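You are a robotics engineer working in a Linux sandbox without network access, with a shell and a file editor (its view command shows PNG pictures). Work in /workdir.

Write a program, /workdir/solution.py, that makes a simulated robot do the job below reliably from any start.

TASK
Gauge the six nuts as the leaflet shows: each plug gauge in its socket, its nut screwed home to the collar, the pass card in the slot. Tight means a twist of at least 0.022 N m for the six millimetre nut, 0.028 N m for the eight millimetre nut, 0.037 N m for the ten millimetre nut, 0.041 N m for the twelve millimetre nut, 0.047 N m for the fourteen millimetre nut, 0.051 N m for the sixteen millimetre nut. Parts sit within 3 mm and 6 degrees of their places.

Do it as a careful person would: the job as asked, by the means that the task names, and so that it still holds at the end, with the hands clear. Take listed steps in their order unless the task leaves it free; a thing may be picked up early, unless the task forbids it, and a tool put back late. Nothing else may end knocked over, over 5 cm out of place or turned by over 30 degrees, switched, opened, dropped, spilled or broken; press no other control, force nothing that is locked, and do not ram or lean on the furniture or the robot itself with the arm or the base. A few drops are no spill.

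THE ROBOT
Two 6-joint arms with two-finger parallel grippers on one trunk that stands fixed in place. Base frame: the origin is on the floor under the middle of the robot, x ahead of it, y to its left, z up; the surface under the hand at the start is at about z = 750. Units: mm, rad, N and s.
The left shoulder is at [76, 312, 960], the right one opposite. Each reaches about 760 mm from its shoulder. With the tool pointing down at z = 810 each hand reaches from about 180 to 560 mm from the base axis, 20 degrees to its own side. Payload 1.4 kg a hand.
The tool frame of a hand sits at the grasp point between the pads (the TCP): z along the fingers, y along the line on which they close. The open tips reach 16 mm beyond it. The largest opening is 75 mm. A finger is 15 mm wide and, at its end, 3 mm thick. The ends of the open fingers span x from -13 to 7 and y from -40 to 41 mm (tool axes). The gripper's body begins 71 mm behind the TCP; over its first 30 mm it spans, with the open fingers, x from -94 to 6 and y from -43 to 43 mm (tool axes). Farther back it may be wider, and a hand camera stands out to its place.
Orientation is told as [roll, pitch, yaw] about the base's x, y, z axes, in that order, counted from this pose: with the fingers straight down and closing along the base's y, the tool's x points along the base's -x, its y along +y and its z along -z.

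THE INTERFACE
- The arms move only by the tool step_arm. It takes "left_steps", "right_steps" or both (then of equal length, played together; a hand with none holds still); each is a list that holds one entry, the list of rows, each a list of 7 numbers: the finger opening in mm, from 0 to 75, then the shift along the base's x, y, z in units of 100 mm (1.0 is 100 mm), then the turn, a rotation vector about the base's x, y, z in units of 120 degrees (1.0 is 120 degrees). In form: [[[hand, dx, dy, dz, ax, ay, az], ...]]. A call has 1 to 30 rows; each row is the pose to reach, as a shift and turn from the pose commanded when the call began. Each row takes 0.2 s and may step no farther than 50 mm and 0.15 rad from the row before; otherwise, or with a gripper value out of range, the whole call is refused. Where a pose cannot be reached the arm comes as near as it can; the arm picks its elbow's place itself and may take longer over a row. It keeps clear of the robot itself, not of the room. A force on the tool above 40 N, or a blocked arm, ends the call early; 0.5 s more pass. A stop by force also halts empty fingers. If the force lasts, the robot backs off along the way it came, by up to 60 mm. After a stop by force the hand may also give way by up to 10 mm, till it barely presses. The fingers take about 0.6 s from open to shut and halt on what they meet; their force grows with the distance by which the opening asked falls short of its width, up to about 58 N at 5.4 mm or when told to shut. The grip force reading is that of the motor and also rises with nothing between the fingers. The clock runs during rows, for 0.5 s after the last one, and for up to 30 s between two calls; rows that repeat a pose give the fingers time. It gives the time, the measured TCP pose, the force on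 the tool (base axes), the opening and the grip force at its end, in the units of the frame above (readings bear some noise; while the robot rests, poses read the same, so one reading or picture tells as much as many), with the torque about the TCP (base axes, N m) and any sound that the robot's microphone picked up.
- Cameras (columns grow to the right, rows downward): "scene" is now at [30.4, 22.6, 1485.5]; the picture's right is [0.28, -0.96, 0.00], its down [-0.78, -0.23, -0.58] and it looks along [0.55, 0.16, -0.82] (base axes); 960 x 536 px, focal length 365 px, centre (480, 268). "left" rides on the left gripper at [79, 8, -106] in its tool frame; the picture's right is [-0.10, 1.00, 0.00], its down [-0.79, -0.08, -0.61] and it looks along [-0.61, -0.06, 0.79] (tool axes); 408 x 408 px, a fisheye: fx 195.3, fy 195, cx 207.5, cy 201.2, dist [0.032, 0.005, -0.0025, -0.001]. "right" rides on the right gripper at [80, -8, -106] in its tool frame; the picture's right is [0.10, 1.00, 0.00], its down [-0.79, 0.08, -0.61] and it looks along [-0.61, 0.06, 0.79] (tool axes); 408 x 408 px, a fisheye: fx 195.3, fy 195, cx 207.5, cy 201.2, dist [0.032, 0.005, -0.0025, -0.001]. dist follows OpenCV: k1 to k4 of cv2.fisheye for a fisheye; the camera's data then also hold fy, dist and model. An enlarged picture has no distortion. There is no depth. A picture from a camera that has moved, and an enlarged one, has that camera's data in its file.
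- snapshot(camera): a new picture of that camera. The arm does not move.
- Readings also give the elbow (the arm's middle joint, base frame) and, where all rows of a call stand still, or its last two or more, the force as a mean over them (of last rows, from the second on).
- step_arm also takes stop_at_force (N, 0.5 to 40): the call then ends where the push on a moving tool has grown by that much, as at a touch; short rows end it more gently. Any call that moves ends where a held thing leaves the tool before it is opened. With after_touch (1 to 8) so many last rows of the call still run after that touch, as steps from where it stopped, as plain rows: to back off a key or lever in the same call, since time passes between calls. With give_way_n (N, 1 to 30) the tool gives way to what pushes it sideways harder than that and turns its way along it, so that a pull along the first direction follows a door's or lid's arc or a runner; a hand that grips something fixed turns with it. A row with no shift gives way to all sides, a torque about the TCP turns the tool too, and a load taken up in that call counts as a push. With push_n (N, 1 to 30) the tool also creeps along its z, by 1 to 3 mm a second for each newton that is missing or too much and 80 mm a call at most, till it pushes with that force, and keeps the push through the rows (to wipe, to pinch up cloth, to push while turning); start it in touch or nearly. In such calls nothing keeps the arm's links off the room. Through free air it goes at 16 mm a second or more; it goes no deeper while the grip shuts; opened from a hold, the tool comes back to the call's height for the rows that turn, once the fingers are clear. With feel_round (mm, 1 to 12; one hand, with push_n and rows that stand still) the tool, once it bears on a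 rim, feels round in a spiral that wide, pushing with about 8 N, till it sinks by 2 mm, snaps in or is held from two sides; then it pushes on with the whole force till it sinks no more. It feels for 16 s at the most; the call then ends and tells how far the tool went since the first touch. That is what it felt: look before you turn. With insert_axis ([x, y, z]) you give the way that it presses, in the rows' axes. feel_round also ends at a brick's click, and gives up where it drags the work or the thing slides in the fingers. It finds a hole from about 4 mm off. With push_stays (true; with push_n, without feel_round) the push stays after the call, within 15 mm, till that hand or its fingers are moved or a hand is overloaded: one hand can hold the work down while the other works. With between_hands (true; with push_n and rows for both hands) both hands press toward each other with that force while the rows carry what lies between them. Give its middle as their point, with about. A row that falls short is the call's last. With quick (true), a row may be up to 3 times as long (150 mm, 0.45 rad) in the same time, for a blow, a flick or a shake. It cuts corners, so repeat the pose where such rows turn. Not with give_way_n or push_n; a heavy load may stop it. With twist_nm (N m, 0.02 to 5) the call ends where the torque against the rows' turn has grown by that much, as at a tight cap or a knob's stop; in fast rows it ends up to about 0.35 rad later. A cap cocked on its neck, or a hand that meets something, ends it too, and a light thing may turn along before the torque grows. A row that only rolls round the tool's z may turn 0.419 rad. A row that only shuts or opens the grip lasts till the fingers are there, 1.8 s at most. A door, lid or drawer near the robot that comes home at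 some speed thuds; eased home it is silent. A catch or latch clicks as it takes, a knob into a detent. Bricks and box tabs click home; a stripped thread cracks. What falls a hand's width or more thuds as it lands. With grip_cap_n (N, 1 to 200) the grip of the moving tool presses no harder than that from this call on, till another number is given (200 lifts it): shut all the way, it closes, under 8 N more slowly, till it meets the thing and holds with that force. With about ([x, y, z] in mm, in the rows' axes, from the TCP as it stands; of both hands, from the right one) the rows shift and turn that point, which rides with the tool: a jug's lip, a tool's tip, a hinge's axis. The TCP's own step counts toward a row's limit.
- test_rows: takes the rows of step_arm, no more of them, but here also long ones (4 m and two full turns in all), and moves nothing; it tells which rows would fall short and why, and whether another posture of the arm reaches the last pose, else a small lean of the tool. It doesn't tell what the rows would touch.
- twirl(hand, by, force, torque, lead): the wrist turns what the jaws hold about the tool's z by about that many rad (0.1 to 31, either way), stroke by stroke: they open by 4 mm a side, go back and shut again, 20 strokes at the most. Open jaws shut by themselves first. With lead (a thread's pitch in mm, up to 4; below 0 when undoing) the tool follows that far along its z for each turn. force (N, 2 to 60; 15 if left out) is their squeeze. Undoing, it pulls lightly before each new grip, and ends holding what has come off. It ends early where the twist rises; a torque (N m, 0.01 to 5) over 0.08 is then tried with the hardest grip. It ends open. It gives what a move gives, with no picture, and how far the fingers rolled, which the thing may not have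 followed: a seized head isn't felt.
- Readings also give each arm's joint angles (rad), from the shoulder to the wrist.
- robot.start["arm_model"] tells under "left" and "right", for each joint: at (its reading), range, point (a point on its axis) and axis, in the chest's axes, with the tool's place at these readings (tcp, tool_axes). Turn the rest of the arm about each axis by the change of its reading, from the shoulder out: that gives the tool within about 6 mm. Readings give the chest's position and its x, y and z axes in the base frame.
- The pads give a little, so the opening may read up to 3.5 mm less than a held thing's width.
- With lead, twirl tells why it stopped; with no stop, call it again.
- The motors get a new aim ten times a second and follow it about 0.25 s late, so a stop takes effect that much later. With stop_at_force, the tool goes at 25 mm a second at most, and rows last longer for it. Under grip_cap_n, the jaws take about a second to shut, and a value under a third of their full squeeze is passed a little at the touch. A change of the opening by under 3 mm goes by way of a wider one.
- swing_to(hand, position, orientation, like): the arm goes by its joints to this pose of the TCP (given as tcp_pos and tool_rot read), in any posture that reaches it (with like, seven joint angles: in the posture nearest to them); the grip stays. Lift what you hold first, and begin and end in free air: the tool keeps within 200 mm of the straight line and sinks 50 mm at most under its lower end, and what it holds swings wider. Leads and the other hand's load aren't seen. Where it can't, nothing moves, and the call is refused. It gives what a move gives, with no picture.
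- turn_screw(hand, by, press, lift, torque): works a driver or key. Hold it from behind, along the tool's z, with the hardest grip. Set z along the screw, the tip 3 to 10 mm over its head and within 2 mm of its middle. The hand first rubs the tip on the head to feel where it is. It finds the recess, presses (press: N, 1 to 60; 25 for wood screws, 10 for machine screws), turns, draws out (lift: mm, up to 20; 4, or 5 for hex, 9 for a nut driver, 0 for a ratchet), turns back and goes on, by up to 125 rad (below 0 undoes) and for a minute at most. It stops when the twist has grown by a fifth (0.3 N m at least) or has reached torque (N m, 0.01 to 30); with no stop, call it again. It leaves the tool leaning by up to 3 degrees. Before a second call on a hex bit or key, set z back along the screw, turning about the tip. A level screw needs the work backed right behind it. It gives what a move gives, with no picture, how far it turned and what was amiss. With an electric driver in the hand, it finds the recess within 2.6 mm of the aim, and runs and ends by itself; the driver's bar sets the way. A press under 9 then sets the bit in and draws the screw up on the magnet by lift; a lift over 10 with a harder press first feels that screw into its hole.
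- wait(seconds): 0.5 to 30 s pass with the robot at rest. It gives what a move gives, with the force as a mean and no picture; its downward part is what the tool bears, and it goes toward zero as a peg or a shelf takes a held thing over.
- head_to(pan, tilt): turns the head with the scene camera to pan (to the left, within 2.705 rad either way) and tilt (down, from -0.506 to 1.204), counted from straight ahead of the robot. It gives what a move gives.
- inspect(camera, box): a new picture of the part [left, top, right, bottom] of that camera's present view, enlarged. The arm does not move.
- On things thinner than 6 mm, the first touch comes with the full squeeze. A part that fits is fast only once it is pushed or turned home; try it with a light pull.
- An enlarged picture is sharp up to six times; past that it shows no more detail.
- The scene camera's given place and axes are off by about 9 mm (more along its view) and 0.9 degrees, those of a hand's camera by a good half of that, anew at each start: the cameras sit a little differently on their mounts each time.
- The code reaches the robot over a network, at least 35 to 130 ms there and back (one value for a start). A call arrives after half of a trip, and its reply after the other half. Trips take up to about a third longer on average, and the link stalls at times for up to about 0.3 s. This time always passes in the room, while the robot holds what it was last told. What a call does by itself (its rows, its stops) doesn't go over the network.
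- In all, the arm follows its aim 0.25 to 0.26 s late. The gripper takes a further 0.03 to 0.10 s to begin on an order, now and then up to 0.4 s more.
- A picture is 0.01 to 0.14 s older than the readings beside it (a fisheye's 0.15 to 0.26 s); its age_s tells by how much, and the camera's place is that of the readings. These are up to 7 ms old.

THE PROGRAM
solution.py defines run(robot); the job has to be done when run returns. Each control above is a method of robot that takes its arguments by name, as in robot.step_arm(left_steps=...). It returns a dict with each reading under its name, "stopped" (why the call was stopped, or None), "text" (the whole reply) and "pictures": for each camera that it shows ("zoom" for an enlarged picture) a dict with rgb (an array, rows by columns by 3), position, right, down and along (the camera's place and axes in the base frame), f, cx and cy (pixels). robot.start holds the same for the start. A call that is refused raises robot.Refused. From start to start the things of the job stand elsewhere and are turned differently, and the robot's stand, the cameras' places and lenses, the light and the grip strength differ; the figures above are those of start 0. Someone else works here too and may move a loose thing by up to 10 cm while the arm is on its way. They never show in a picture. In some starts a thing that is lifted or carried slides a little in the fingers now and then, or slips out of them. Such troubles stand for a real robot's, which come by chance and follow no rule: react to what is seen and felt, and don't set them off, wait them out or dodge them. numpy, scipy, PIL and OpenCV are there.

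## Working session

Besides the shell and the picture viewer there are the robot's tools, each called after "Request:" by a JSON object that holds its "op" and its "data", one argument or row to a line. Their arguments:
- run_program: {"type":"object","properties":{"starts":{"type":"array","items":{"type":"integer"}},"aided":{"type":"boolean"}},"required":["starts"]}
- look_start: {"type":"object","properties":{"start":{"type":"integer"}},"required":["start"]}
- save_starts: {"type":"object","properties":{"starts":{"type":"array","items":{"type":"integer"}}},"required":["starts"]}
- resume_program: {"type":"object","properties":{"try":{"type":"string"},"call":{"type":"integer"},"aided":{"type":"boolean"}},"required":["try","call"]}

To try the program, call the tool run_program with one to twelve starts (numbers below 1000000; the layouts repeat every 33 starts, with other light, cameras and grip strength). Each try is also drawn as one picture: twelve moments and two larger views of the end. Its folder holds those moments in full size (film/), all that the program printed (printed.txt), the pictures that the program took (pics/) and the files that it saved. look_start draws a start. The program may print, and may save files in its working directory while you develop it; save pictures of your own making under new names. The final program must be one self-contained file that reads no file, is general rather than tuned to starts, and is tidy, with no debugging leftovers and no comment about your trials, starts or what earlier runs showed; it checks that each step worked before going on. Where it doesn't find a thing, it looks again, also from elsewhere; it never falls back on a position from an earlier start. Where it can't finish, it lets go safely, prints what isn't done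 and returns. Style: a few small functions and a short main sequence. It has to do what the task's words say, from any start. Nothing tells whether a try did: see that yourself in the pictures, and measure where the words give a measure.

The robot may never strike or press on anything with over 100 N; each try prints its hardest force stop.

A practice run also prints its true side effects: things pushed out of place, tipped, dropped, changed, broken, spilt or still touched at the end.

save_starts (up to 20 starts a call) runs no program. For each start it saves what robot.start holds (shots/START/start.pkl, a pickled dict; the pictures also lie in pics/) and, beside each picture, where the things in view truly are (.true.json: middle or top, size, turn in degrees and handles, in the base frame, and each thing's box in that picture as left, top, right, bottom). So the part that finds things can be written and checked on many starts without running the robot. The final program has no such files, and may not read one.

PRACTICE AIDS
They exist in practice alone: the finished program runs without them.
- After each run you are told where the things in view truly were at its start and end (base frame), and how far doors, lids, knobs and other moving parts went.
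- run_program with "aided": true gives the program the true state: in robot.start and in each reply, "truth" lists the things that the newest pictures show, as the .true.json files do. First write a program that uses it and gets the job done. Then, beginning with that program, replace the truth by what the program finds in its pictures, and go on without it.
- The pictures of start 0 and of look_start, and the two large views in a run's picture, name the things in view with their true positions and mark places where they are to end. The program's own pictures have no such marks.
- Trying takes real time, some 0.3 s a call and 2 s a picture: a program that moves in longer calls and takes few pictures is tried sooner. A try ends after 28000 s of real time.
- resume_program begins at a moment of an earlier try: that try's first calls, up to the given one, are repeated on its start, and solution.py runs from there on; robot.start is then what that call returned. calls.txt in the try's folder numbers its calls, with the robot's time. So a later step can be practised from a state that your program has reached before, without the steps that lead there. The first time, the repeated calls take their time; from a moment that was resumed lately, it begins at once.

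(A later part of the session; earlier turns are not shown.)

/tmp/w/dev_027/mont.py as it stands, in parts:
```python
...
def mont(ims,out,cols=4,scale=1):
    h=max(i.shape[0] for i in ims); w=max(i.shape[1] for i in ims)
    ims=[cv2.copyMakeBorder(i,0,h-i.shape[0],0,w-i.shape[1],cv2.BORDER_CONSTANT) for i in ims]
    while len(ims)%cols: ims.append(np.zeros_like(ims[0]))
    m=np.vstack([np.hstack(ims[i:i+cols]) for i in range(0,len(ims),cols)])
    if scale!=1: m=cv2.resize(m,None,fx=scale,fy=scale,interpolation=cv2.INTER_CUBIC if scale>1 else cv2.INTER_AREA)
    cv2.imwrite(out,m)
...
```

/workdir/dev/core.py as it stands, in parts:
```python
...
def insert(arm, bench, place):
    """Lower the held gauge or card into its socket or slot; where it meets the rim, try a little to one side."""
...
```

Request:
{"op": "run_program", "data": {
  "starts": [321,322,323,324,325,326,327,328,329,330,331,344]
}}

```text
start 321: the program ran to its end; ended at 2414 s after 1536 calls; force stops 0; side effects: none; picture: runs/030_start321/film.png
truly, at the start (base frame, mm): white plug gauge middle [485.0, 237.0, 793.0], turned -95.0 degrees; yellow plug gauge middle [375.0, 247.0, 794.0], turned -95.0 degrees; red plug gauge middle [430.0, 242.0, 795.0], turned -95.0 degrees; green plug gauge middle [490.0, 293.0, 795.0], turned -95.0 degrees; blue plug gauge middle [380.0, 303.0, 796.0], turned -95.0 degrees; purple plug gauge middle [435.0, 298.0, 796.0], turned -95.0 degrees; green pass card middle [326.0, 280.0, 787.0], turned -95.0 degrees; six millimetre nut middle [297.0, -151.0, 762.0], turned -95.0 degrees; eight millimetre nut middle [305.0, -117.0, 765.0], turned 171.0 degrees; ten millimetre nut middle [409.0, -151.0, 768.0], turned 86.0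 degrees; twelve millimetre nut middle [353.0, -121.0, 771.0], turned 59.0 degrees; fourteen millimetre nut middle [350.0, -193.0, 774.0], turned -118.0 degrees; sixteen millimetre nut middle [399.0, -219.0, 777.0], turned -118.0 degrees; wooden gauge holder middle [408.0, 272.0, 763.0], turned -95.0 degrees; first off tray middle [363.0, -170.0, 758.0], turned -118.0 degrees; leaflet middle [614.0, -66.0, 883.0], turned -91.0 degrees
truly, at the end (base frame, mm): white plug gauge middle [416.0, 140.0, 795.0], turned -92.0 degrees; yellow plug gauge middle [416.0, 85.0, 795.0], turned -89.0 degrees; red plug gauge middle [416.0, 30.0, 796.0], turned -84.0 degrees; green plug gauge middle [476.0, 140.0, 796.0], turned -151.0 degrees; blue plug gauge middle [476.0, 85.0, 797.0], turned -150.0 degrees; purple plug gauge middle [476.0, 30.0, 797.0], turned -150.0 degrees; green pass card middle [446.0, -22.0, 788.0], turned -90.0 degrees; six millimetre nut middle [416.0, 140.0, 834.0], turned -61.0 degrees; eight millimetre nut middle [416.0, 85.0, 837.0], turned -104.0 degrees; ten millimetre nut middle [416.0, 30.0, 840.0], turned 171.0 degrees; twelve millimetre nut middle [476.0, 140.0, 843.0], turned -115.0 degrees; fourteen millimetre nut middle [476.0, 85.0, 846.0], turned 31.0 degrees; sixteen millimetre nut middle [476.0, 30.0, 849.0], turned 46.0 degrees; small open cardboard box middle [453.0, -493.0, 867.0], turned 90.0 degrees; wooden gauge holder middle [407.0, 272.0, 763.0], turned -95.0 degrees; first off tray middle [363.0, -170.0, 758.0], turned -118.0 degrees
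All six nuts are gauged.

start 322: the program ran to its end; ended at 2512 s after 1581 calls; force stops 0; side effects: none; picture: runs/030_start322/film.png
truly, at the start (base frame, mm): white plug gauge middle [453.0, 237.0, 793.0], turned -52.0 degrees; yellow plug gauge middle [366.0, 170.0, 794.0], turned -52.0 degrees; red plug gauge middle [410.0, 203.0, 795.0], turned -52.0 degrees; green plug gauge middle [419.0, 281.0, 795.0], turned -52.0 degrees; blue plug gauge middle [332.0, 214.0, 796.0], turned -52.0 degrees; purple plug gauge middle [376.0, 247.0, 796.0], turned -52.0 degrees; green pass card middle [308.0, 160.0, 787.0], turned -52.0 degrees; six millimetre nut middle [337.0, -202.0, 762.0], turned -35.0 degrees; eight millimetre nut middle [374.0, -190.0, 765.0], turned -11.0 degrees; ten millimetre nut middle [416.0, -221.0, 768.0], turned -107.0 degrees; twelve millimetre nut middle [290.0, -216.0, 771.0], turned -19.0 degrees; fourteen millimetre nut middle [323.0, -253.0, 774.0], turned 64.0 degrees; sixteen millimetre nut middle [376.0, -264.0, 777.0], turned -94.0 degrees; first off tray middle [355.0, -230.0, 758.0], turned -107.0 degrees; wooden gauge holder middle [373.0, 210.0, 763.0], turned -52.0 degrees; leaflet middle [652.0, -83.0, 883.0], turned -80.0 degrees
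truly, at the end (base frame, mm): white plug gauge middle [416.0, 90.0, 795.0], turned -92.0 degrees; yellow plug gauge middle [416.0, 35.0, 795.0], turned -92.0 degrees; red plug gauge middle [416.0, -20.0, 796.0], turned -90.0 degrees; green plug gauge middle [476.0, 90.0, 796.0], turned -92.0 degrees; blue plug gauge middle [476.0, 35.0, 797.0], turned -90.0 degrees; purple plug gauge middle [476.0, -20.0, 797.0], turned -90.0 degrees; green pass card middle [446.0, -72.0, 788.0], turned -90.0 degrees; six millimetre nut middle [416.0, 90.0, 834.0], turned 14.0 degrees; eight millimetre nut middle [416.0, 35.0, 837.0], turned 58.0 degrees; ten millimetre nut middle [416.0, -20.0, 840.0], turned -59.0 degrees; twelve millimetre nut middle [476.0, 90.0, 843.0], turned 108.0 degrees; fourteen millimetre nut middle [476.0, 35.0, 846.0], turned -149.0 degrees; sixteen millimetre nut middle [476.0, -20.0, 849.0], turned 30.0 degrees; small open cardboard box middle [453.0, -543.0, 867.0], turned 90.0 degrees; first off tray middle [355.0, -230.0, 758.0], turned -107.0 degrees; wooden gauge holder middle [373.0, 210.0, 763.0], turned -52.0 degrees
All six nuts are gauged.

start 323: the program ran to its end; ended at 2501 s after 1586 calls; force stops 0; side effects: none; picture: runs/030_start323/film.png
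truly, at the start (base frame, mm): white plug gauge middle [405.0, 139.0, 793.0], turned -104.0 degrees; yellow plug gauge middle [298.0, 167.0, 794.0], turned -104.0 degrees; red plug gauge middle [352.0, 153.0, 795.0], turned -104.0 degrees; green plug gauge middle [419.0, 194.0, 795.0], turned -104.0 degrees; blue plug gauge middle [312.0, 221.0, 796.0], turned -104.0 degrees; purple plug gauge middle [366.0, 207.0, 796.0], turned -104.0 degrees; green pass card middle [255.0, 207.0, 787.0], turned -104.0 degrees; six millimetre nut middle [320.0, -245.0, 762.0], turned -124.0 degrees; eight millimetre nut middle [395.0, -232.0, 765.0], turned -124.0 degrees; ten millimetre nut middle [440.0, -263.0, 768.0], turned -124.0 degrees; twelve millimetre nut middle [348.0, -213.0, 771.0], turned 10.0 degrees; fourteen millimetre nut middle [366.0, -275.0, 774.0], turned -124.0 degrees; sixteen millimetre nut middle [411.0, -306.0, 777.0], turned -124.0 degrees; wooden gauge holder middle [334.0, 186.0, 763.0], turned -104.0 degrees; first off tray middle [380.0, -254.0, 758.0], turned -124.0 degrees; leaflet middle [660.0, -10.0, 883.0], turned -95.0 degrees
truly, at the end (base frame, mm): white plug gauge middle [416.0, 41.0, 795.0], turned -91.0 degrees; yellow plug gauge middle [416.0, -15.0, 795.0], turned -151.0 degrees; red plug gauge middle [416.0, -70.0, 796.0], turned -151.0 degrees; green plug gauge middle [476.0, 40.0, 796.0], turned -90.0 degrees; blue plug gauge middle [476.0, -15.0, 797.0], turned -90.0 degrees; purple plug gauge middle [476.0, -70.0, 797.0], turned -90.0 degrees; green pass card middle [446.0, -122.0, 788.0], turned -90.0 degrees; six millimetre nut middle [416.0, 41.0, 834.0], turned -45.0 degrees; eight millimetre nut middle [416.0,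 -15.0, 837.0], turned -46.0 degrees; ten millimetre nut middle [416.0, -70.0, 840.0], turned -61.0 degrees; twelve millimetre nut middle [476.0, 40.0, 843.0], turned 126.0 degrees; fourteen millimetre nut middle [476.0, -15.0, 846.0], turned 29.0 degrees; sixteen millimetre nut middle [476.0, -70.0, 849.0], turned 30.0 degrees; small open cardboard box middle [453.0, -593.0, 867.0], turned 90.0 degrees; first off tray middle [380.0, -254.0, 758.0], turned -124.0 degrees; wooden gauge holder middle [334.0, 186.0, 763.0], turned -104.0 degrees
All six nuts are gauged.

start 324: the program ran to its end; ended at 2470 s after 1620 calls; force stops 0; side effects: none; picture: runs/030_start324/film.png
truly, at the start (base frame, mm): white plug gauge middle [476.0, 80.0, 793.0], turned -104.0 degrees; yellow plug gauge middle [369.0, 107.0, 794.0], turned -104.0 degrees; red plug gauge middle [422.0, 94.0, 795.0], turned -104.0 degrees; green plug gauge middle [489.0, 134.0, 795.0], turned -104.0 degrees; blue plug gauge middle [383.0, 162.0, 796.0], turned -104.0 degrees; purple plug gauge middle [436.0, 148.0, 796.0], turned -104.0 degrees; green pass card middle [326.0, 147.0, 787.0], turned -104.0 degrees; six millimetre nut middle [343.0, -358.0, 762.0], turned -55.0 degrees; eight millimetre nut middle [358.0, -316.0, 765.0], turned 127.0 degrees; ten millimetre nut middle [401.0, -319.0, 768.0], turned 55.0 degrees; twelve millimetre nut middle [305.0, -352.0, 771.0], turned 150.0 degrees; fourteen millimetre nut middle [379.0, -386.0, 774.0], turned -87.0 degrees; sixteen millimetre nut middle [434.0, -383.0, 777.0], turned -87.0 degrees; first off tray middle [378.0, -360.0, 758.0], turned -87.0 degrees; wooden gauge holder middle [405.0, 127.0, 763.0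], turned -104.0 degrees
truly, at the end (base frame, mm): white plug gauge middle [466.0, -10.0, 795.0], turned -90.0 degrees; yellow plug gauge middle [466.0, -65.0, 795.0], turned -90.0 degrees; red plug gauge middle [466.0, -120.0, 796.0], turned -151.0 degrees; green plug gauge middle [526.0, -10.0, 796.0], turned -90.0 degrees; blue plug gauge middle [526.0, -65.0, 797.0], turned -150.0 degrees; purple plug gauge middle [526.0, -120.0, 797.0], turned -151.0 degrees; green pass card middle [496.0, -172.0, 788.0], turned -90.0 degrees; six millimetre nut middle [466.0, -10.0, 834.0], turned 1.0 degrees; eight millimetre nut middle [466.0, -65.0, 837.0], turned -121.0 degrees; ten millimetre nut middle [466.0, -120.0, 840.0], turned 163.0 degrees; twelve millimetre nut middle [526.0, -10.0, 843.0], turned -130.0 degrees; fourteen millimetre nut middle [526.0, -65.0, 846.0], turned 90.0 degrees; sixteen millimetre nut middle [526.0, -120.0, 849.0], turned 75.0 degrees; first off tray middle [378.0, -360.0, 758.0], turned -87.0 degrees; small open cardboard box middle [503.0, -643.0, 867.0], turned 90.0 degrees
All six nuts are gauged.

start 325: the program ran to its end; ended at 2575 s after 1607 calls; force stops 0; side effects: none; picture: runs/030_start325/film.png
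truly, at the start (base frame, mm): white plug gauge middle [541.0, 173.0, 793.0], turned -97.0 degrees; yellow plug gauge middle [432.0, 187.0, 794.0], turned -97.0 degrees; red plug gauge middle [487.0, 180.0, 795.0], turned -97.0 degrees; green plug gauge middle [548.0, 228.0, 795.0], turned -97.0 degrees; blue plug gauge middle [439.0, 243.0, 796.0], turned -97.0 degrees; purple plug gauge middle [494.0, 236.0, 796.0], turned -97.0 degrees; green pass card middle [384.0, 221.0, 787.0], turned -97.0 degrees; six millimetre nut middle [329.0, -276.0, 762.0], turned 42.0 degrees; eight millimetre nut middle [407.0, -287.0, 765.0], turned -91.0 degrees; ten millimetre nut middle [462.0, -288.0, 768.0], turned -91.0 degrees; twelve millimetre nut middle [368.0, -279.0, 771.0], turned 80.0 degrees; fourteen millimetre nut middle [406.0, -339.0, 774.0], turned -91.0 degrees; sixteen millimetre nut middle [461.0, -340.0, 777.0], turned -91.0 degrees; first off tray middle [406.0, -313.0, 758.0], turned -91.0 degrees; wooden gauge holder middle [465.0, 211.0, 763.0], turned -97.0 degrees; leaflet middle [708.0, -61.0, 883.0], turned -88.0 degrees
truly, at the end (base frame, mm): white plug gauge middle [466.0, 40.0, 795.0], turned -91.0 degrees; yellow plug gauge middle [466.0, -15.0, 795.0], turned -91.0 degrees; red plug gauge middle [466.0, -70.0, 796.0], turned -91.0 degrees; green plug gauge middle [526.0, 40.0, 796.0], turned -91.0 degrees; blue plug gauge middle [526.0, -15.0, 797.0], turned -91.0 degrees; purple plug gauge middle [526.0, -70.0, 797.0], turned -91.0 degrees; green pass card middle [496.0, -122.0, 788.0], turned -91.0 degrees; six millimetre nut middle [466.0, 40.0, 834.0], turned 131.0 degrees; eight millimetre nut middle [466.0, -15.0, 837.0], turned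 -62.0 degrees; ten millimetre nut middle [466.0, -70.0, 840.0], turned -63.0 degrees; twelve millimetre nut middle [526.0, 40.0, 843.0], turned 170.0 degrees; fourteen millimetre nut middle [526.0, -15.0, 846.0], turned 89.0 degrees; sixteen millimetre nut middle [526.0, -70.0, 849.0], turned 89.0 degrees; small open cardboard box middle [503.0, -593.0, 867.0], turned 90.0 degrees; first off tray middle [406.0, -313.0, 758.0], turned -91.0 degrees
Mishap: the right arm fell short (stopped in row 3 (right hand): the held thing left the tool; the commanded pose is now the measured one)
All six nuts are gauged.

start 326: the program ran to its end; ended at 2491 s after 1556 calls; force stops 0; side effects: none; picture: runs/030_start326/film.png
truly, at the start (base frame, mm): white plug gauge middle [571.0, 243.0, 793.0], turned -92.0 degrees; yellow plug gauge middle [461.0, 247.0, 794.0], turned -92.0 degrees; red plug gauge middle [516.0, 245.0, 795.0], turned -92.0 degrees; green plug gauge middle [573.0, 299.0, 795.0], turned -92.0 degrees; blue plug gauge middle [463.0, 303.0, 796.0], turned -92.0 degrees; purple plug gauge middle [518.0, 301.0, 796.0], turned -92.0 degrees; green pass card middle [410.0, 276.0, 787.0], turned -92.0 degrees; six millimetre nut middle [374.0, -219.0, 762.0], turned -108.0 degrees; eight millimetre nut middle [442.0, -187.0, 765.0], turned -108.0 degrees; ten millimetre nut middle [501.0, -199.0, 768.0], turned 20.0 degrees; twelve millimetre nut middle [390.0, -170.0, 771.0], turned -108.0 degrees; fourteen millimetre nut middle [426.0, -236.0, 774.0], turned -108.0 degrees; sixteen millimetre nut middle [478.0, -253.0, 777.0], turned -108.0 degrees; first off tray middle [434.0, -211.0, 758.0], turned -108.0 degrees; leaflet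 middle [688.0, -41.0, 883.0], turned -87.0 degrees; wooden gauge holder middle [492.0, 274.0, 763.0], turned -92.0 degrees
truly, at the end (base frame, mm): white plug gauge middle [466.0, 90.0, 795.0], turned -90.0 degrees; yellow plug gauge middle [466.0, 35.0, 795.0], turned -90.0 degrees; red plug gauge middle [466.0, -20.0, 796.0], turned -90.0 degrees; green plug gauge middle [526.0, 90.0, 796.0], turned -150.0 degrees; blue plug gauge middle [526.0, 35.0, 797.0], turned -150.0 degrees; purple plug gauge middle [526.0, -20.0, 797.0], turned -150.0 degrees; green pass card middle [496.0, -72.0, 788.0], turned -90.0 degrees; six millimetre nut middle [466.0, 90.0, 834.0], turned -44.0 degrees; eight millimetre nut middle [466.0, 35.0, 837.0], turned -45.0 degrees; ten millimetre nut middle [466.0, -20.0, 840.0], turned 59.0 degrees; twelve millimetre nut middle [526.0, 90.0, 843.0], turned -10.0 degrees; fourteen millimetre nut middle [526.0, 35.0, 846.0], turned 29.0 degrees; sixteen millimetre nut middle [526.0, -20.0, 849.0], turned 30.0 degrees; small open cardboard box middle [503.0, -543.0, 867.0], turned 90.0 degrees; first off tray middle [434.0, -211.0, 758.0], turned -108.0 degrees; wooden gauge holder middle [492.0, 273.0, 763.0], turned -92.0 degrees
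All six nuts are gauged.

start 327: the program ran to its end; ended at 2662 s after 1665 calls; force stops 0; side effects: none; picture: runs/030_start327/film.png
truly, at the start (base frame, mm): white plug gauge middle [629.0, 210.0, 793.0], turned -77.0 degrees; yellow plug gauge middle [522.0, 184.0, 794.0], turned -77.0 degrees; red plug gauge middle [575.0, 197.0, 795.0], turned -77.0 degrees; green plug gauge middle [616.0, 264.0, 795.0], turned -77.0 degrees; blue plug gauge middle [509.0, 239.0, 796.0], turned -77.0 degrees; purple plug gauge middle [562.0, 251.0, 796.0], turned -77.0 degrees; green pass card middle [465.0, 199.0, 787.0], turned -77.0 degrees; six millimetre nut middle [453.0, -312.0, 762.0], turned -105.0 degrees; eight millimetre nut middle [498.0, -256.0, 765.0], turned -60.0 degrees; ten millimetre nut middle [545.0, -229.0, 768.0], turned -60.0 degrees; twelve millimetre nut middle [468.0, -295.0, 771.0], turned 38.0 degrees; fourteen millimetre nut middle [538.0, -306.0, 774.0], turned 29.0 degrees; sixteen millimetre nut middle [572.0, -274.0, 777.0], turned -60.0 degrees; small open cardboard box middle [553.0, -593.0, 867.0], turned 90.0 degrees; first off tray middle [511.0, -279.0, 758.0], turned -60.0 degrees; wooden gauge holder middle [544.0, 218.0, 763.0], turned -77.0 degrees
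truly, at the end (base frame, mm): white plug gauge middle [516.0, 40.0, 795.0], turned -91.0 degrees; yellow plug gauge middle [516.0, -15.0, 795.0], turned -87.0 degrees; red plug gauge middle [516.0, -70.0, 796.0], turned -91.0 degrees; green plug gauge middle [576.0, 40.0, 796.0], turned -92.0 degrees; blue plug gauge middle [576.0, -15.0, 797.0], turned -90.0 degrees; purple plug gauge middle [576.0, -70.0, 797.0], turned -31.0 degrees; green pass card middle [546.0, -122.0, 788.0], turned -90.0 degrees; six millimetre nut middle [516.0, 40.0, 834.0], turned -60.0 degrees; eight millimetre nut middle [516.0, -15.0, 837.0], turned 0.0 degrees; ten millimetre nut middle [516.0, -70.0, 840.0], turned -2.0 degrees; twelve millimetre nut middle [576.0, 40.0, 843.0], turned 110.0 degrees; fourteen millimetre nut middle [576.0, -15.0, 846.0], turned -151.0 degrees; sixteen millimetre nut middle [576.0, -70.0, 849.0], turned 90.0 degrees; small open cardboard box middle [553.0, -593.0, 867.0], turned 90.0 degrees; first off tray middle [511.0, -279.0, 758.0], turned -60.0 degrees
All six nuts are gauged.

start 328: the program ran to its end; ended at 2499 s after 1583 calls; force stops 0; side effects: none; picture: runs/030_start328/film.png
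truly, at the start (base frame, mm): white plug gauge middle [522.0, 184.0, 793.0], turned -65.0 degrees; yellow plug gauge middle [423.0, 138.0, 794.0], turned -65.0 degrees; red plug gauge middle [473.0, 161.0, 795.0], turned -65.0 degrees; green plug gauge middle [499.0, 235.0, 795.0], turned -65.0 degrees; blue plug gauge middle [399.0, 188.0, 796.0], turned -65.0 degrees; purple plug gauge middle [449.0, 212.0, 796.0], turned -65.0 degrees; green pass card middle [364.0, 141.0, 787.0], turned -65.0 degrees; six millimetre nut middle [543.0, -256.0, 762.0], turned 77.0 degrees; eight millimetre nut middle [512.0, -241.0, 765.0], turned 65.0 degrees; ten millimetre nut middle [578.0, -271.0, 768.0], turned -100.0 degrees; twelve millimetre nut middle [473.0, -266.0, 771.0], turned 101.0 degrees; fourteen millimetre nut middle [473.0, -319.0, 774.0], turned -28.0 degrees; sixteen millimetre nut middle [555.0, -306.0, 777.0], turned -12.0 degrees; small open cardboard box middle [553.0, -593.0, 867.0], turned 90.0 degrees; first off tray middle [519.0, -286.0, 758.0], turned -100.0 degrees; wooden gauge holder middle [438.0, 176.0, 763.0], turned -65.0 degrees
truly, at the end (base frame, mm): white plug gauge middle [516.0, 40.0, 795.0], turned -91.0 degrees; yellow plug gauge middle [516.0, -15.0, 795.0], turned -90.0 degrees; red plug gauge middle [516.0, -70.0, 796.0], turned -91.0 degrees; green plug gauge middle [576.0, 40.0, 796.0], turned -91.0 degrees; blue plug gauge middle [576.0, -15.0, 797.0], turned -91.0 degrees; purple plug gauge middle [576.0, -70.0, 797.0], turned -31.0 degrees; green pass card middle [546.0, -122.0, 788.0], turned -91.0 degrees; six millimetre nut middle [516.0, 40.0, 834.0], turned 118.0 degrees; eight millimetre nut middle [516.0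, -15.0, 837.0], turned 58.0 degrees; ten millimetre nut middle [516.0, -70.0, 840.0], turned -61.0 degrees; twelve millimetre nut middle [576.0, 40.0, 843.0], turned -131.0 degrees; fourteen millimetre nut middle [576.0, -15.0, 846.0], turned -151.0 degrees; sixteen millimetre nut middle [576.0, -70.0, 849.0], turned 149.0 degrees; small open cardboard box middle [553.0, -593.0, 867.0], turned 90.0 degrees
All six nuts are gauged.

start 329: the program ran to its end; ended at 2718 s after 1710 calls; force stops 0; side effects: none; picture: runs/030_start329/film.png
truly, at the start (base frame, mm): white plug gauge middle [488.0, 233.0, 793.0], turned -80.0 degrees; yellow plug gauge middle [380.0, 213.0, 794.0], turned -80.0 degrees; red plug gauge middle [434.0, 223.0, 795.0], turned -80.0 degrees; green plug gauge middle [478.0, 288.0, 795.0], turned -80.0 degrees; blue plug gauge middle [370.0, 268.0, 796.0], turned -80.0 degrees; purple plug gauge middle [424.0, 278.0, 796.0], turned -80.0 degrees; green pass card middle [323.0, 231.0, 787.0], turned -80.0 degrees; six millimetre nut middle [416.0, -252.0, 762.0], turned -53.0 degrees; eight millimetre nut middle [406.0, -182.0, 765.0], turned 57.0 degrees; ten millimetre nut middle [443.0, -145.0, 768.0], turned 140.0 degrees; twelve millimetre nut middle [385.0, -210.0, 771.0], turned -53.0 degrees; fourteen millimetre nut middle [460.0, -219.0, 774.0], turned -53.0 degrees; sixteen millimetre nut middle [504.0, -186.0, 777.0], turned -53.0 degrees; wooden gauge holder middle [404.0, 246.0, 763.0], turned -80.0 degrees; first off tray middle [445.0, -198.0, 758.0], turned -53.0 degrees; leaflet middle [712.0, 79.0, 883.0], turned -89.0 degrees
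truly, at the end (base frame, mm): white plug gauge middle [466.0, 140.0, 795.0], turned -90.0 degrees; yellow plug gauge middle [466.0, 85.0, 795.0], turned -91.0 degrees; red plug gauge middle [466.0, 30.0, 796.0], turned -92.0 degrees; green plug gauge middle [526.0, 140.0, 796.0], turned -91.0 degrees; blue plug gauge middle [526.0, 85.0, 797.0], turned -90.0 degrees; purple plug gauge middle [526.0, 30.0, 797.0], turned -90.0 degrees; green pass card middle [496.0, -22.0, 788.0], turned -90.0 degrees; six millimetre nut middle [466.0, 140.0, 834.0], turned 15.0 degrees; eight millimetre nut middle [466.0, 85.0, 837.0], turned 120.0 degrees; ten millimetre nut middle [466.0, 30.0, 840.0], turned -136.0 degrees; twelve millimetre nut middle [526.0, 140.0, 843.0], turned 67.0 degrees; fourteen millimetre nut middle [526.0, 85.0, 846.0], turned 105.0 degrees; sixteen millimetre nut middle [526.0, 30.0, 849.0], turned 90.0 degrees; small open cardboard box middle [503.0, -493.0, 867.0], turned 90.0 degrees; wooden gauge holder middle [404.0, 246.0, 763.0], turned -80.0 degrees
Mishap: there is no room to move the M12 nut
Mishap: the M12 nut was not gripped squarely
Mishap: the M12 nut was not gripped squarely
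Mishap: the M10 nut was not gripped squarely
Mishap: the M10 nut was not gripped squarely
All six nuts are gauged.

start 330: the program ran to its end; ended at 2619 s after 1662 calls; force stops 0; side effects: none; picture: runs/030_start330/film.png
truly, at the start (base frame, mm): white plug gauge middle [509.0, 216.0, 793.0], turned -70.0 degrees; yellow plug gauge middle [406.0, 179.0, 794.0], turned -70.0 degrees; red plug gauge middle [458.0, 197.0, 795.0], turned -70.0 degrees; green plug gauge middle [490.0, 269.0, 795.0], turned -70.0 degrees; blue plug gauge middle [387.0, 231.0, 796.0], turned -70.0 degrees; purple plug gauge middle [439.0, 250.0, 796.0], turned -70.0 degrees; green pass card middle [347.0, 187.0, 787.0], turned -70.0 degrees; eight millimetre nut middle [506.0, -230.0, 765.0], turned -105.0 degrees; ten millimetre nut middle [538.0, -240.0, 768.0], turned -87.0 degrees; twelve millimetre nut middle [429.0, -246.0, 771.0], turned -87.0 degrees; fourteen millimetre nut middle [494.0, -280.0, 774.0], turned -77.0 degrees; sixteen millimetre nut middle [541.0, -292.0, 777.0], turned -87.0 degrees; small open cardboard box middle [503.0, -543.0, 867.0], turned 90.0 degrees; first off tray middle [485.0, -269.0, 758.0], turned -87.0 degrees; wooden gauge holder middle [425.0, 215.0, 763.0], turned -70.0 degrees
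truly, at the end (base frame, mm): white plug gauge middle [466.0, 90.0, 795.0], turned -89.0 degrees; yellow plug gauge middle [466.0, 35.0, 795.0], turned -91.0 degrees; red plug gauge middle [466.0, -20.0, 796.0], turned -90.0 degrees; green plug gauge middle [526.0, 90.0, 796.0], turned -90.0 degrees; blue plug gauge middle [526.0, 35.0, 797.0], turned -90.0 degrees; purple plug gauge middle [526.0, -20.0, 797.0], turned -91.0 degrees; green pass card middle [496.0, -72.0, 788.0], turned -90.0 degrees; six millimetre nut middle [466.0, 90.0, 834.0], turned 138.0 degrees; eight millimetre nut middle [466.0, 35.0, 837.0], turned 15.0 degrees; ten millimetre nut middle [466.0, -20.0, 840.0], turned -61.0 degrees; twelve millimetre nut middle [526.0, 90.0, 843.0], turned 8.0 degrees; fourteen millimetre nut middle [526.0, 35.0, 846.0], turned 89.0 degrees; sixteen millimetre nut middle [526.0, -20.0, 849.0], turned 89.0 degrees; small open cardboard box middle [503.0, -543.0, 867.0], turned 90.0 degrees; wooden gauge holder middle [424.0, 215.0, 763.0], turned -70.0 degrees; first off tray middle [485.0, -269.0, 758.0], turned -87.0 degrees
All six nuts are gauged.

start 331: the program ran to its end; ended at 2377 s after 1570 calls; force stops 0; side effects: none; picture: runs/030_start331/film.png
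truly, at the start (base frame, mm): white plug gauge middle [471.0, 25.0, 793.0], turned -75.0 degrees; yellow plug gauge middle [365.0, -3.0, 794.0], turned -75.0 degrees; red plug gauge middle [418.0, 11.0, 795.0], turned -75.0 degrees; green plug gauge middle [457.0, 80.0, 795.0], turned -75.0 degrees; blue plug gauge middle [350.0, 51.0, 796.0], turned -75.0 degrees; purple plug gauge middle [404.0, 65.0, 796.0], turned -75.0 degrees; green pass card middle [307.0, 11.0, 787.0], turned -75.0 degrees; six millimetre nut middle [356.0, -481.0, 762.0], turned -135.0 degrees; eight millimetre nut middle [403.0, -368.0, 765.0], turned -177.0 degrees; ten millimetre nut middle [452.0, -361.0, 768.0], turned 85.0 degrees; twelve millimetre nut middle [342.0, -411.0, 771.0], turned -64.0 degrees; fourteen millimetre nut middle [414.0, -434.0, 774.0], turned -64.0 degrees; sixteen millimetre nut middle [460.0, -409.0, 777.0], turned 33.0 degrees; first off tray middle [403.0, -410.0, 758.0], turned -64.0 degrees; wooden gauge holder middle [387.0, 32.0, 763.0], turned -75.0 degrees; leaflet middle [686.0, -51.0, 883.0], turned -91.0 degrees
truly, at the end (base frame, mm): white plug gauge middle [466.0, -60.0, 795.0], turned -91.0 degrees; yellow plug gauge middle [466.0, -115.0, 795.0], turned -91.0 degrees; red plug gauge middle [466.0, -170.0, 796.0], turned -92.0 degrees; green plug gauge middle [526.0, -60.0, 796.0], turned -91.0 degrees; blue plug gauge middle [526.0, -115.0, 797.0], turned -90.0 degrees; purple plug gauge middle [526.0, -170.0, 797.0], turned -91.0 degrees; green pass card middle [496.0, -222.0, 788.0], turned -90.0 degrees; six millimetre nut middle [466.0, -60.0, 834.0], turned -61.0 degrees; eight millimetre nut middle [466.0, -115.0, 837.0],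 turned -61.0 degrees; ten millimetre nut middle [466.0, -170.0, 840.0], turned 104.0 degrees; twelve millimetre nut middle [526.0, -60.0, 843.0], turned 48.0 degrees; fourteen millimetre nut middle [526.0, -115.0, 846.0], turned 75.0 degrees; sixteen millimetre nut middle [526.0, -170.0, 849.0], turned -165.0 degrees; first off tray middle [403.0, -410.0, 758.0], turned -64.0 degrees; small open cardboard box middle [503.0, -693.0, 867.0], turned 90.0 degrees
All six nuts are gauged.

start 344: the program ran to its end; ended at 2504 s after 1610 calls; force stops 0; side effects: none; picture: runs/030_start344/film.png
truly, at the start (base frame, mm): white plug gauge middle [524.0, 204.0, 793.0], turned -74.0 degrees; yellow plug gauge middle [418.0, 173.0, 794.0], turned -74.0 degrees; red plug gauge middle [471.0, 188.0, 795.0], turned -74.0 degrees; green plug gauge middle [508.0, 257.0, 795.0], turned -74.0 degrees; blue plug gauge middle [402.0, 226.0, 796.0], turned -74.0 degrees; purple plug gauge middle [455.0, 242.0, 796.0], turned -74.0 degrees; green pass card middle [360.0, 185.0, 787.0], turned -74.0 degrees; eight millimetre nut middle [543.0, -345.0, 765.0], turned 58.0 degrees; ten millimetre nut middle [525.0, -295.0, 768.0], turned -159.0 degrees; twelve millimetre nut middle [444.0, -262.0, 771.0], turned -122.0 degrees; fourteen millimetre nut middle [463.0, -335.0, 774.0], turned -122.0 degrees; sixteen millimetre nut middle [480.0, -282.0, 777.0], turned 109.0 degrees; first off tray middle [477.0, -313.0, 758.0], turned -122.0 degrees; wooden gauge holder middle [439.0, 208.0, 763.0], turned -74.0 degrees
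truly, at the end (base frame, mm): white plug gauge middle [516.0, 40.0, 795.0], turned -91.0 degrees; yellow plug gauge middle [516.0, -15.0, 795.0], turned -91.0 degrees; red plug gauge middle [516.0, -70.0, 796.0], turned -89.0 degrees; green plug gauge middle [576.0, 40.0, 796.0], turned -91.0 degrees; blue plug gauge middle [576.0, -15.0, 797.0], turned -90.0 degrees; purple plug gauge middle [576.0, -70.0, 797.0], turned -30.0 degrees; green pass card middle [546.0, -122.0, 788.0], turned -90.0 degrees; six millimetre nut middle [516.0, 40.0, 834.0], turned 58.0 degrees; eight millimetre nut middle [516.0, -15.0, 837.0], turned 118.0 degrees; ten millimetre nut middle [516.0, -70.0, 840.0], turned 1.0 degrees; twelve millimetre nut middle [576.0, 40.0, 843.0], turned -10.0 degrees; fourteen millimetre nut middle [576.0, -15.0, 846.0], turned 29.0 degrees; sixteen millimetre nut middle [576.0, -70.0, 849.0], turned -105.0 degrees; first off tray middle [477.0, -313.0, 758.0], turned -122.0 degrees; small open cardboard box middle [553.0, -593.0, 867.0], turned 90.0 degrees; wooden gauge holder middle [439.0, 208.0, 763.0], turned -74.0 degrees
All six nuts are gauged.
```

```bash
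cd /workdir/runs; cp ../solution.py /tmp/w/solution_030.py; ls 030_start321 | head; ls 030_start321/pics | wc -l; grep -n "grip_cap_n.: 6" 030_start321/calls.txt | cut -c1-200 | head -20; sed -n 1,5p 030_start321/calls.txt | cut -c1-300
```

```text
calls.txt
film
film.png
pics
printed.txt
solution.py
530
1 4.0 s step_arm
2 5.0 s step_arm
3 6.1 s wait
4 6.2 s inspect
5 11.8 s step_arm
```

View /workdir/runs/030_start329/film.png

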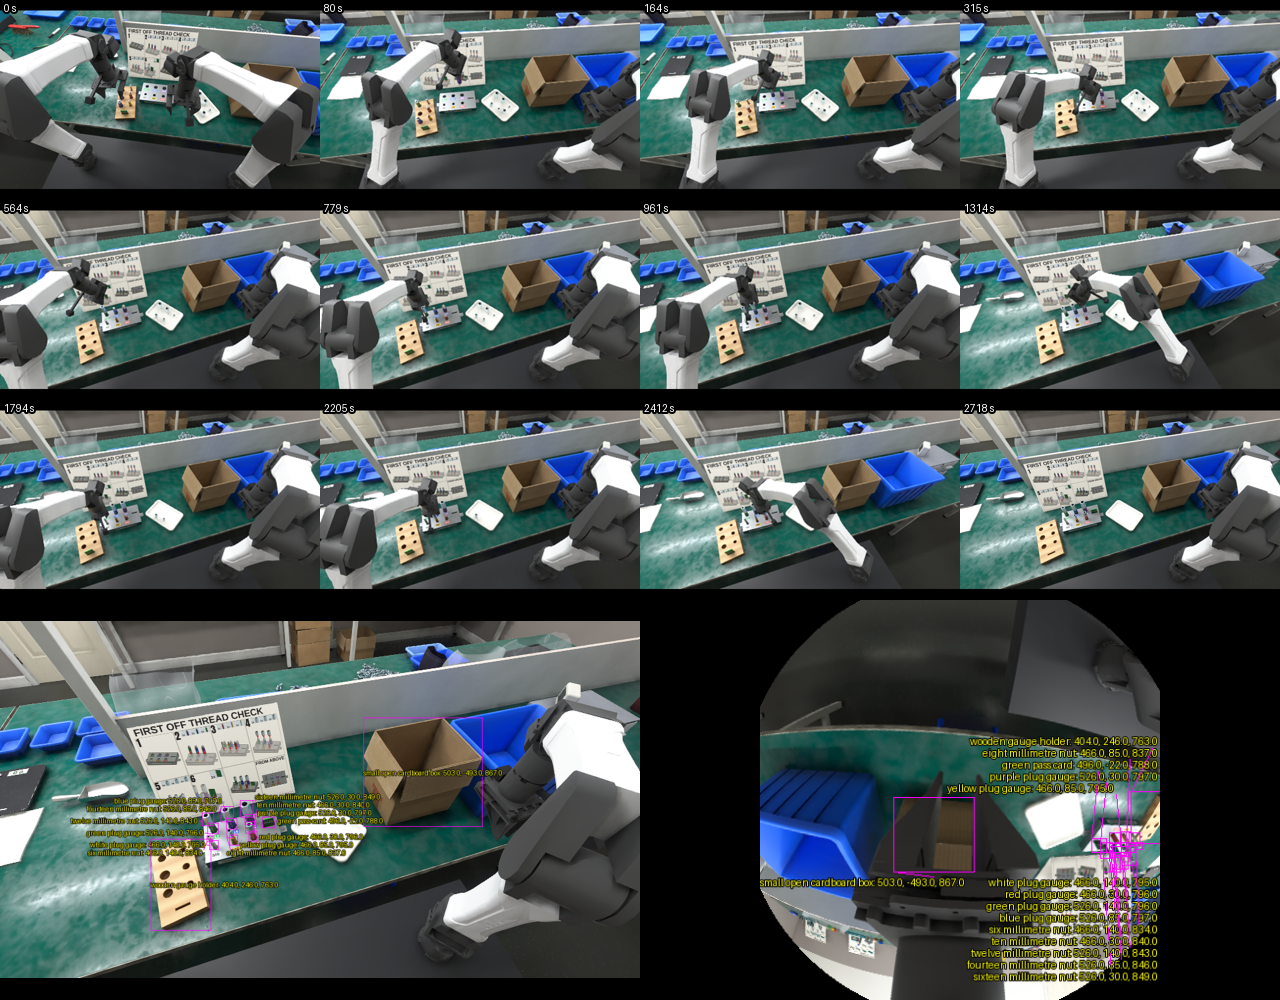

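```bash
cd /workdir/runs/030_start329; grep -n "head_to" calls.txt; python3 - <<'E'
L=[l.split() for l in open('calls.txt')]
print(' '.join(f"{l[0]}:{l[3][:4]}" for l in L[340:480]))
E
ls pics | sed -n 1,6p; ls pics | awk -F_ '$1>345 && $1<470' | grep png | tr '\n' ' '; cat /workdir/dev/mont.py
```

```text
9:9 15.0 s head_to
332:332 386.8 s head_to
357:357 425.1 s head_to
392:392 478.7 s head_to
1421:1421 2246.1 s head_to
1449:1449 2291.0 s head_to
341:step 342:wait 343:insp 344:insp 345:step 346:step 347:step 348:step 349:step 350:step 351:step 352:step 353:step 354:step 355:step 356:step 357:head 358:snap 359:insp 360:insp 361:test 362:step 363:step 364:wait 365:insp 366:insp 367:step 368:step 369:step 370:step 371:wait 372:insp 373:insp 374:step 375:step 376:step 377:step 378:step 379:step 380:step 381:step 382:step 383:step 384:step 385:step 386:step 387:step 388:step 389:step 390:step 391:step 392:head 393:snap 394:insp 395:insp 396:test 397:step 398:wait 399:insp 400:insp 401:step 402:step 403:wait 404:insp 405:insp 406:step 407:step 408:step 409:step 410:step 411:step 412:step 413:step 414:wait 415:insp 416:insp 417:step 418:step 419:step 420:wait 421:insp 422:insp 423:step 424:step 425:step 426:step 427:step 428:step 429:step 430:step 431:step 432:step 433:step 434:step 435:step 436:step 437:step 438:step 439:wait 440:insp 441:insp 442:step 443:step 444:step 445:step 446:wait 447:insp 448:insp 449:step 450:step 451:step 452:step 453:step 454:test 455:step 456:wait 457:insp 458:insp 459:step 460:step 461:step 462:step 463:step 464:wait 465:insp 466:insp 467:step 468:step 469:step 470:wait 471:insp 472:insp 473:step 474:step 475:step 476:step 477:step 478:step 479:step 480:step
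000_left.json
000_left.png
000_right.json
000_right.png
000_scene.json
000_scene.png
360_zoom.png 361_zoom.png 371_scene.png 372_zoom.png 373_zoom.png 377_zoom.png 378_zoom.png 381_zoom.png 382_zoom.png 397_scene.png 398_zoom.png 399_zoom.png 404_zoom.png 405_zoom.png 412_zoom.png 413_zoom.png 434_scene.png 435_zoom.png 436_zoom.png 440_zoom.png 441_zoom.png 445_zoom.png 446_zoom.png 457_zoom.png 458_zoom.png 463_zoom.png 464_zoom.png import sys,cv2,numpy as np,glob,os
def mont(ims,out,cols=4,scale=1):
    h=max(i.shape[0] for i in ims); w=max(i.shape[1] for i in ims)
    ims=[cv2.copyMakeBorder(i,0,h-i.shape[0],0,w-i.shape[1],cv2.BORDER_CONSTANT) for i in ims]
    while len(ims)%cols: ims.append(np.zeros_like(ims[0]))
    m=np.vstack([np.hstack(ims[i:i+cols]) for i in range(0,len(ims),cols)])
    if scale!=1: m=cv2.resize(m,None,fx=scale,fy=scale,interpolation=cv2.INTER_CUBIC if scale>1 else cv2.INTER_AREA)
    cv2.imwrite(out,m)
if __name__=='__main__':
    run=sys.argv[1]; cols=int(sys.argv[2]); scale=float(sys.argv[3])
    d=glob.glob(f'/workdir/runs/{int(run):03d}_*')[0]
    ims=[]
    for n in sys.argv[4:]:
        f=glob.glob(f'{d}/pics/{int(n):03d}_*.png')[0]
        im=cv2.imread(f); cv2.putText(im,n,(2,12),0,.45,(0,255,255),1); ims.append(im)
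    mont(ims,'/workdir/pics/a.png',cols,scale)
```

```bash
cd /workdir/runs/030_start329; ls pics | grep png | awk -F_ '$1>325 && $1<470' | tr '\n' ' '; python3 - <<'E'
import sys,cv2,glob,numpy as np
sys.path.insert(0,'/workdir/dev')
from mont import mont
ims=[]
for n in (372,373,377,378,381,382,398,399,404,405,412,413,435,436,440,441,445,446):
    im=cv2.imread(glob.glob(f'pics/{n:03d}_*.png')[0]); im=cv2.resize(im,None,fx=330/max(im.shape[:2]),fy=330/max(im.shape[:2])); cv2.putText(im,str(n),(2,12),0,.45,(0,255,255),1); ims.append(im)
mont(ims,'/tmp/w/a.png',6)
E
```

```text
331_zoom.png 332_zoom.png 338_zoom.png 339_zoom.png 360_zoom.png 361_zoom.png 371_scene.png 372_zoom.png 373_zoom.png 377_zoom.png 378_zoom.png 381_zoom.png 382_zoom.png 397_scene.png 398_zoom.png 399_zoom.png 404_zoom.png 405_zoom.png 412_zoom.png 413_zoom.png 434_scene.png 435_zoom.png 436_zoom.png 440_zoom.png 441_zoom.png 445_zoom.png 446_zoom.png 457_zoom.png 458_zoom.png 463_zoom.png 464_zoom.png 
```

View /tmp/w/a.png

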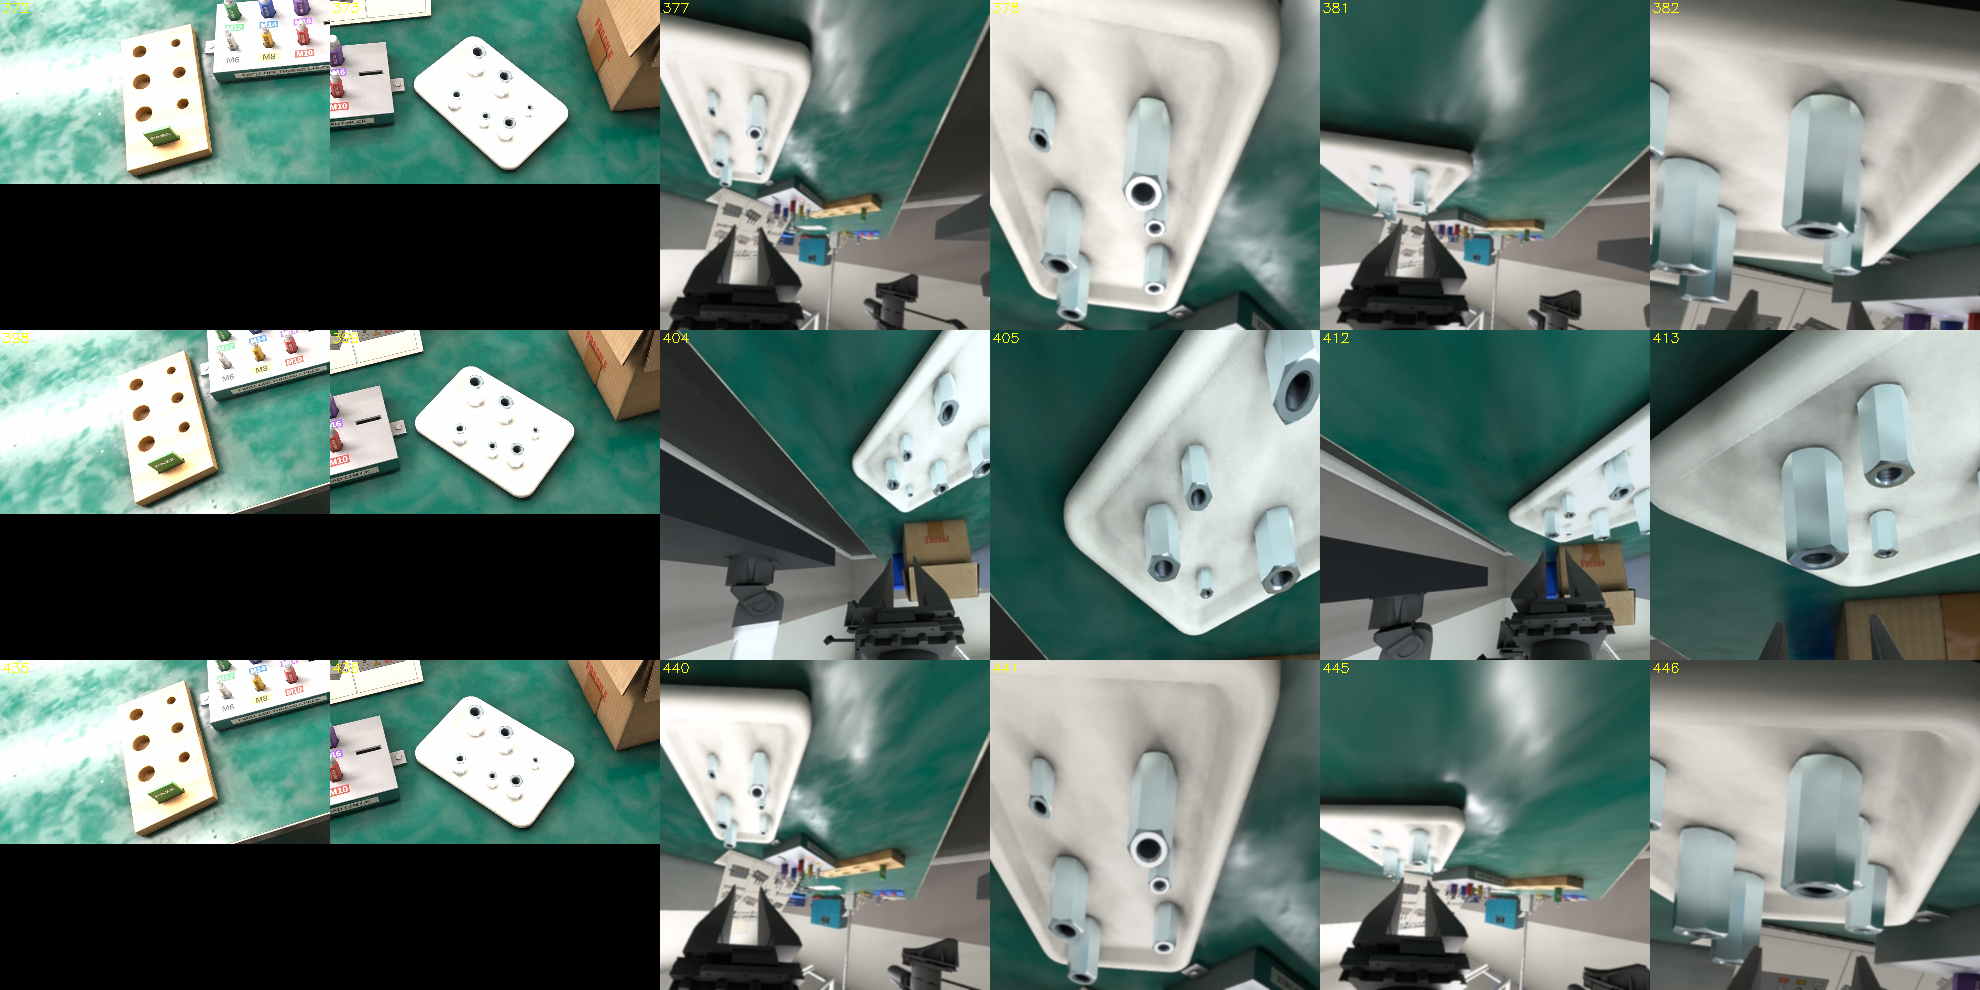

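```bash
cd /workdir/runs/030_start321; python3 - <<'E'
L=[l.split() for l in open('calls.txt')]
print(' '.join(f"{l[0]}:{l[3][:4]}" for l in L[1400:]))
E
ls pics | grep png | awk -F_ '$1>1650' | tr '\n' ' '; ls pics | grep png | sort -n | tail -30 | tr '\n' ' '
```

```text
1401:step 1402:step 1403:step 1404:step 1405:step 1406:step 1407:step 1408:step 1409:step 1410:step 1411:step 1412:step 1413:step 1414:step 1415:step 1416:step 1417:step 1418:step 1419:step 1420:wait 1421:insp 1422:insp 1423:step 1424:step 1425:step 1426:step 1427:step 1428:step 1429:step 1430:step 1431:step 1432:step 1433:step 1434:step 1435:step 1436:step 1437:step 1438:step 1439:step 1440:step 1441:step 1442:step 1443:step 1444:wait 1445:insp 1446:insp 1447:step 1448:step 1449:step 1450:step 1451:step 1452:step 1453:step 1454:step 1455:step 1456:step 1457:step 1458:step 1459:step 1460:wait 1461:insp 1462:insp 1463:step 1464:step 1465:step 1466:step 1467:step 1468:wait 1469:insp 1470:insp 1471:step 1472:step 1473:step 1474:step 1475:test 1476:step 1477:wait 1478:insp 1479:insp 1480:step 1481:step 1482:step 1483:wait 1484:insp 1485:insp 1486:step 1487:step 1488:step 1489:step 1490:step 1491:step 1492:step 1493:step 1494:step 1495:step 1496:wait 1497:insp 1498:insp 1499:step 1500:step 1501:step 1502:wait 1503:insp 1504:insp 1505:step 1506:step 1507:step 1508:step 1509:step 1510:step 1511:step 1512:step 1513:step 1514:step 1515:step 1516:step 1517:step 1518:step 1519:step 1520:step 1521:step 1522:step 1523:step 1524:step 1525:wait 1526:insp 1527:insp 1528:step 1529:step 1530:step 1531:step 1532:step 1533:step 1534:step 1535:step 1536:step
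1406_zoom.png 1407_zoom.png 1414_zoom.png 1415_zoom.png 1424_zoom.png 1425_zoom.png 1429_zoom.png 1430_zoom.png 1434_zoom.png 1435_zoom.png 1463_zoom.png 1464_zoom.png 1492_zoom.png 1493_zoom.png 1516_zoom.png 1517_zoom.png 1532_zoom.png 1533_zoom.png 1540_zoom.png 1541_zoom.png 1549_zoom.png 1550_zoom.png 1555_zoom.png 1556_zoom.png 1569_zoom.png 1570_zoom.png 1575_zoom.png 1576_zoom.png 1598_zoom.png 1599_zoom.png 
```

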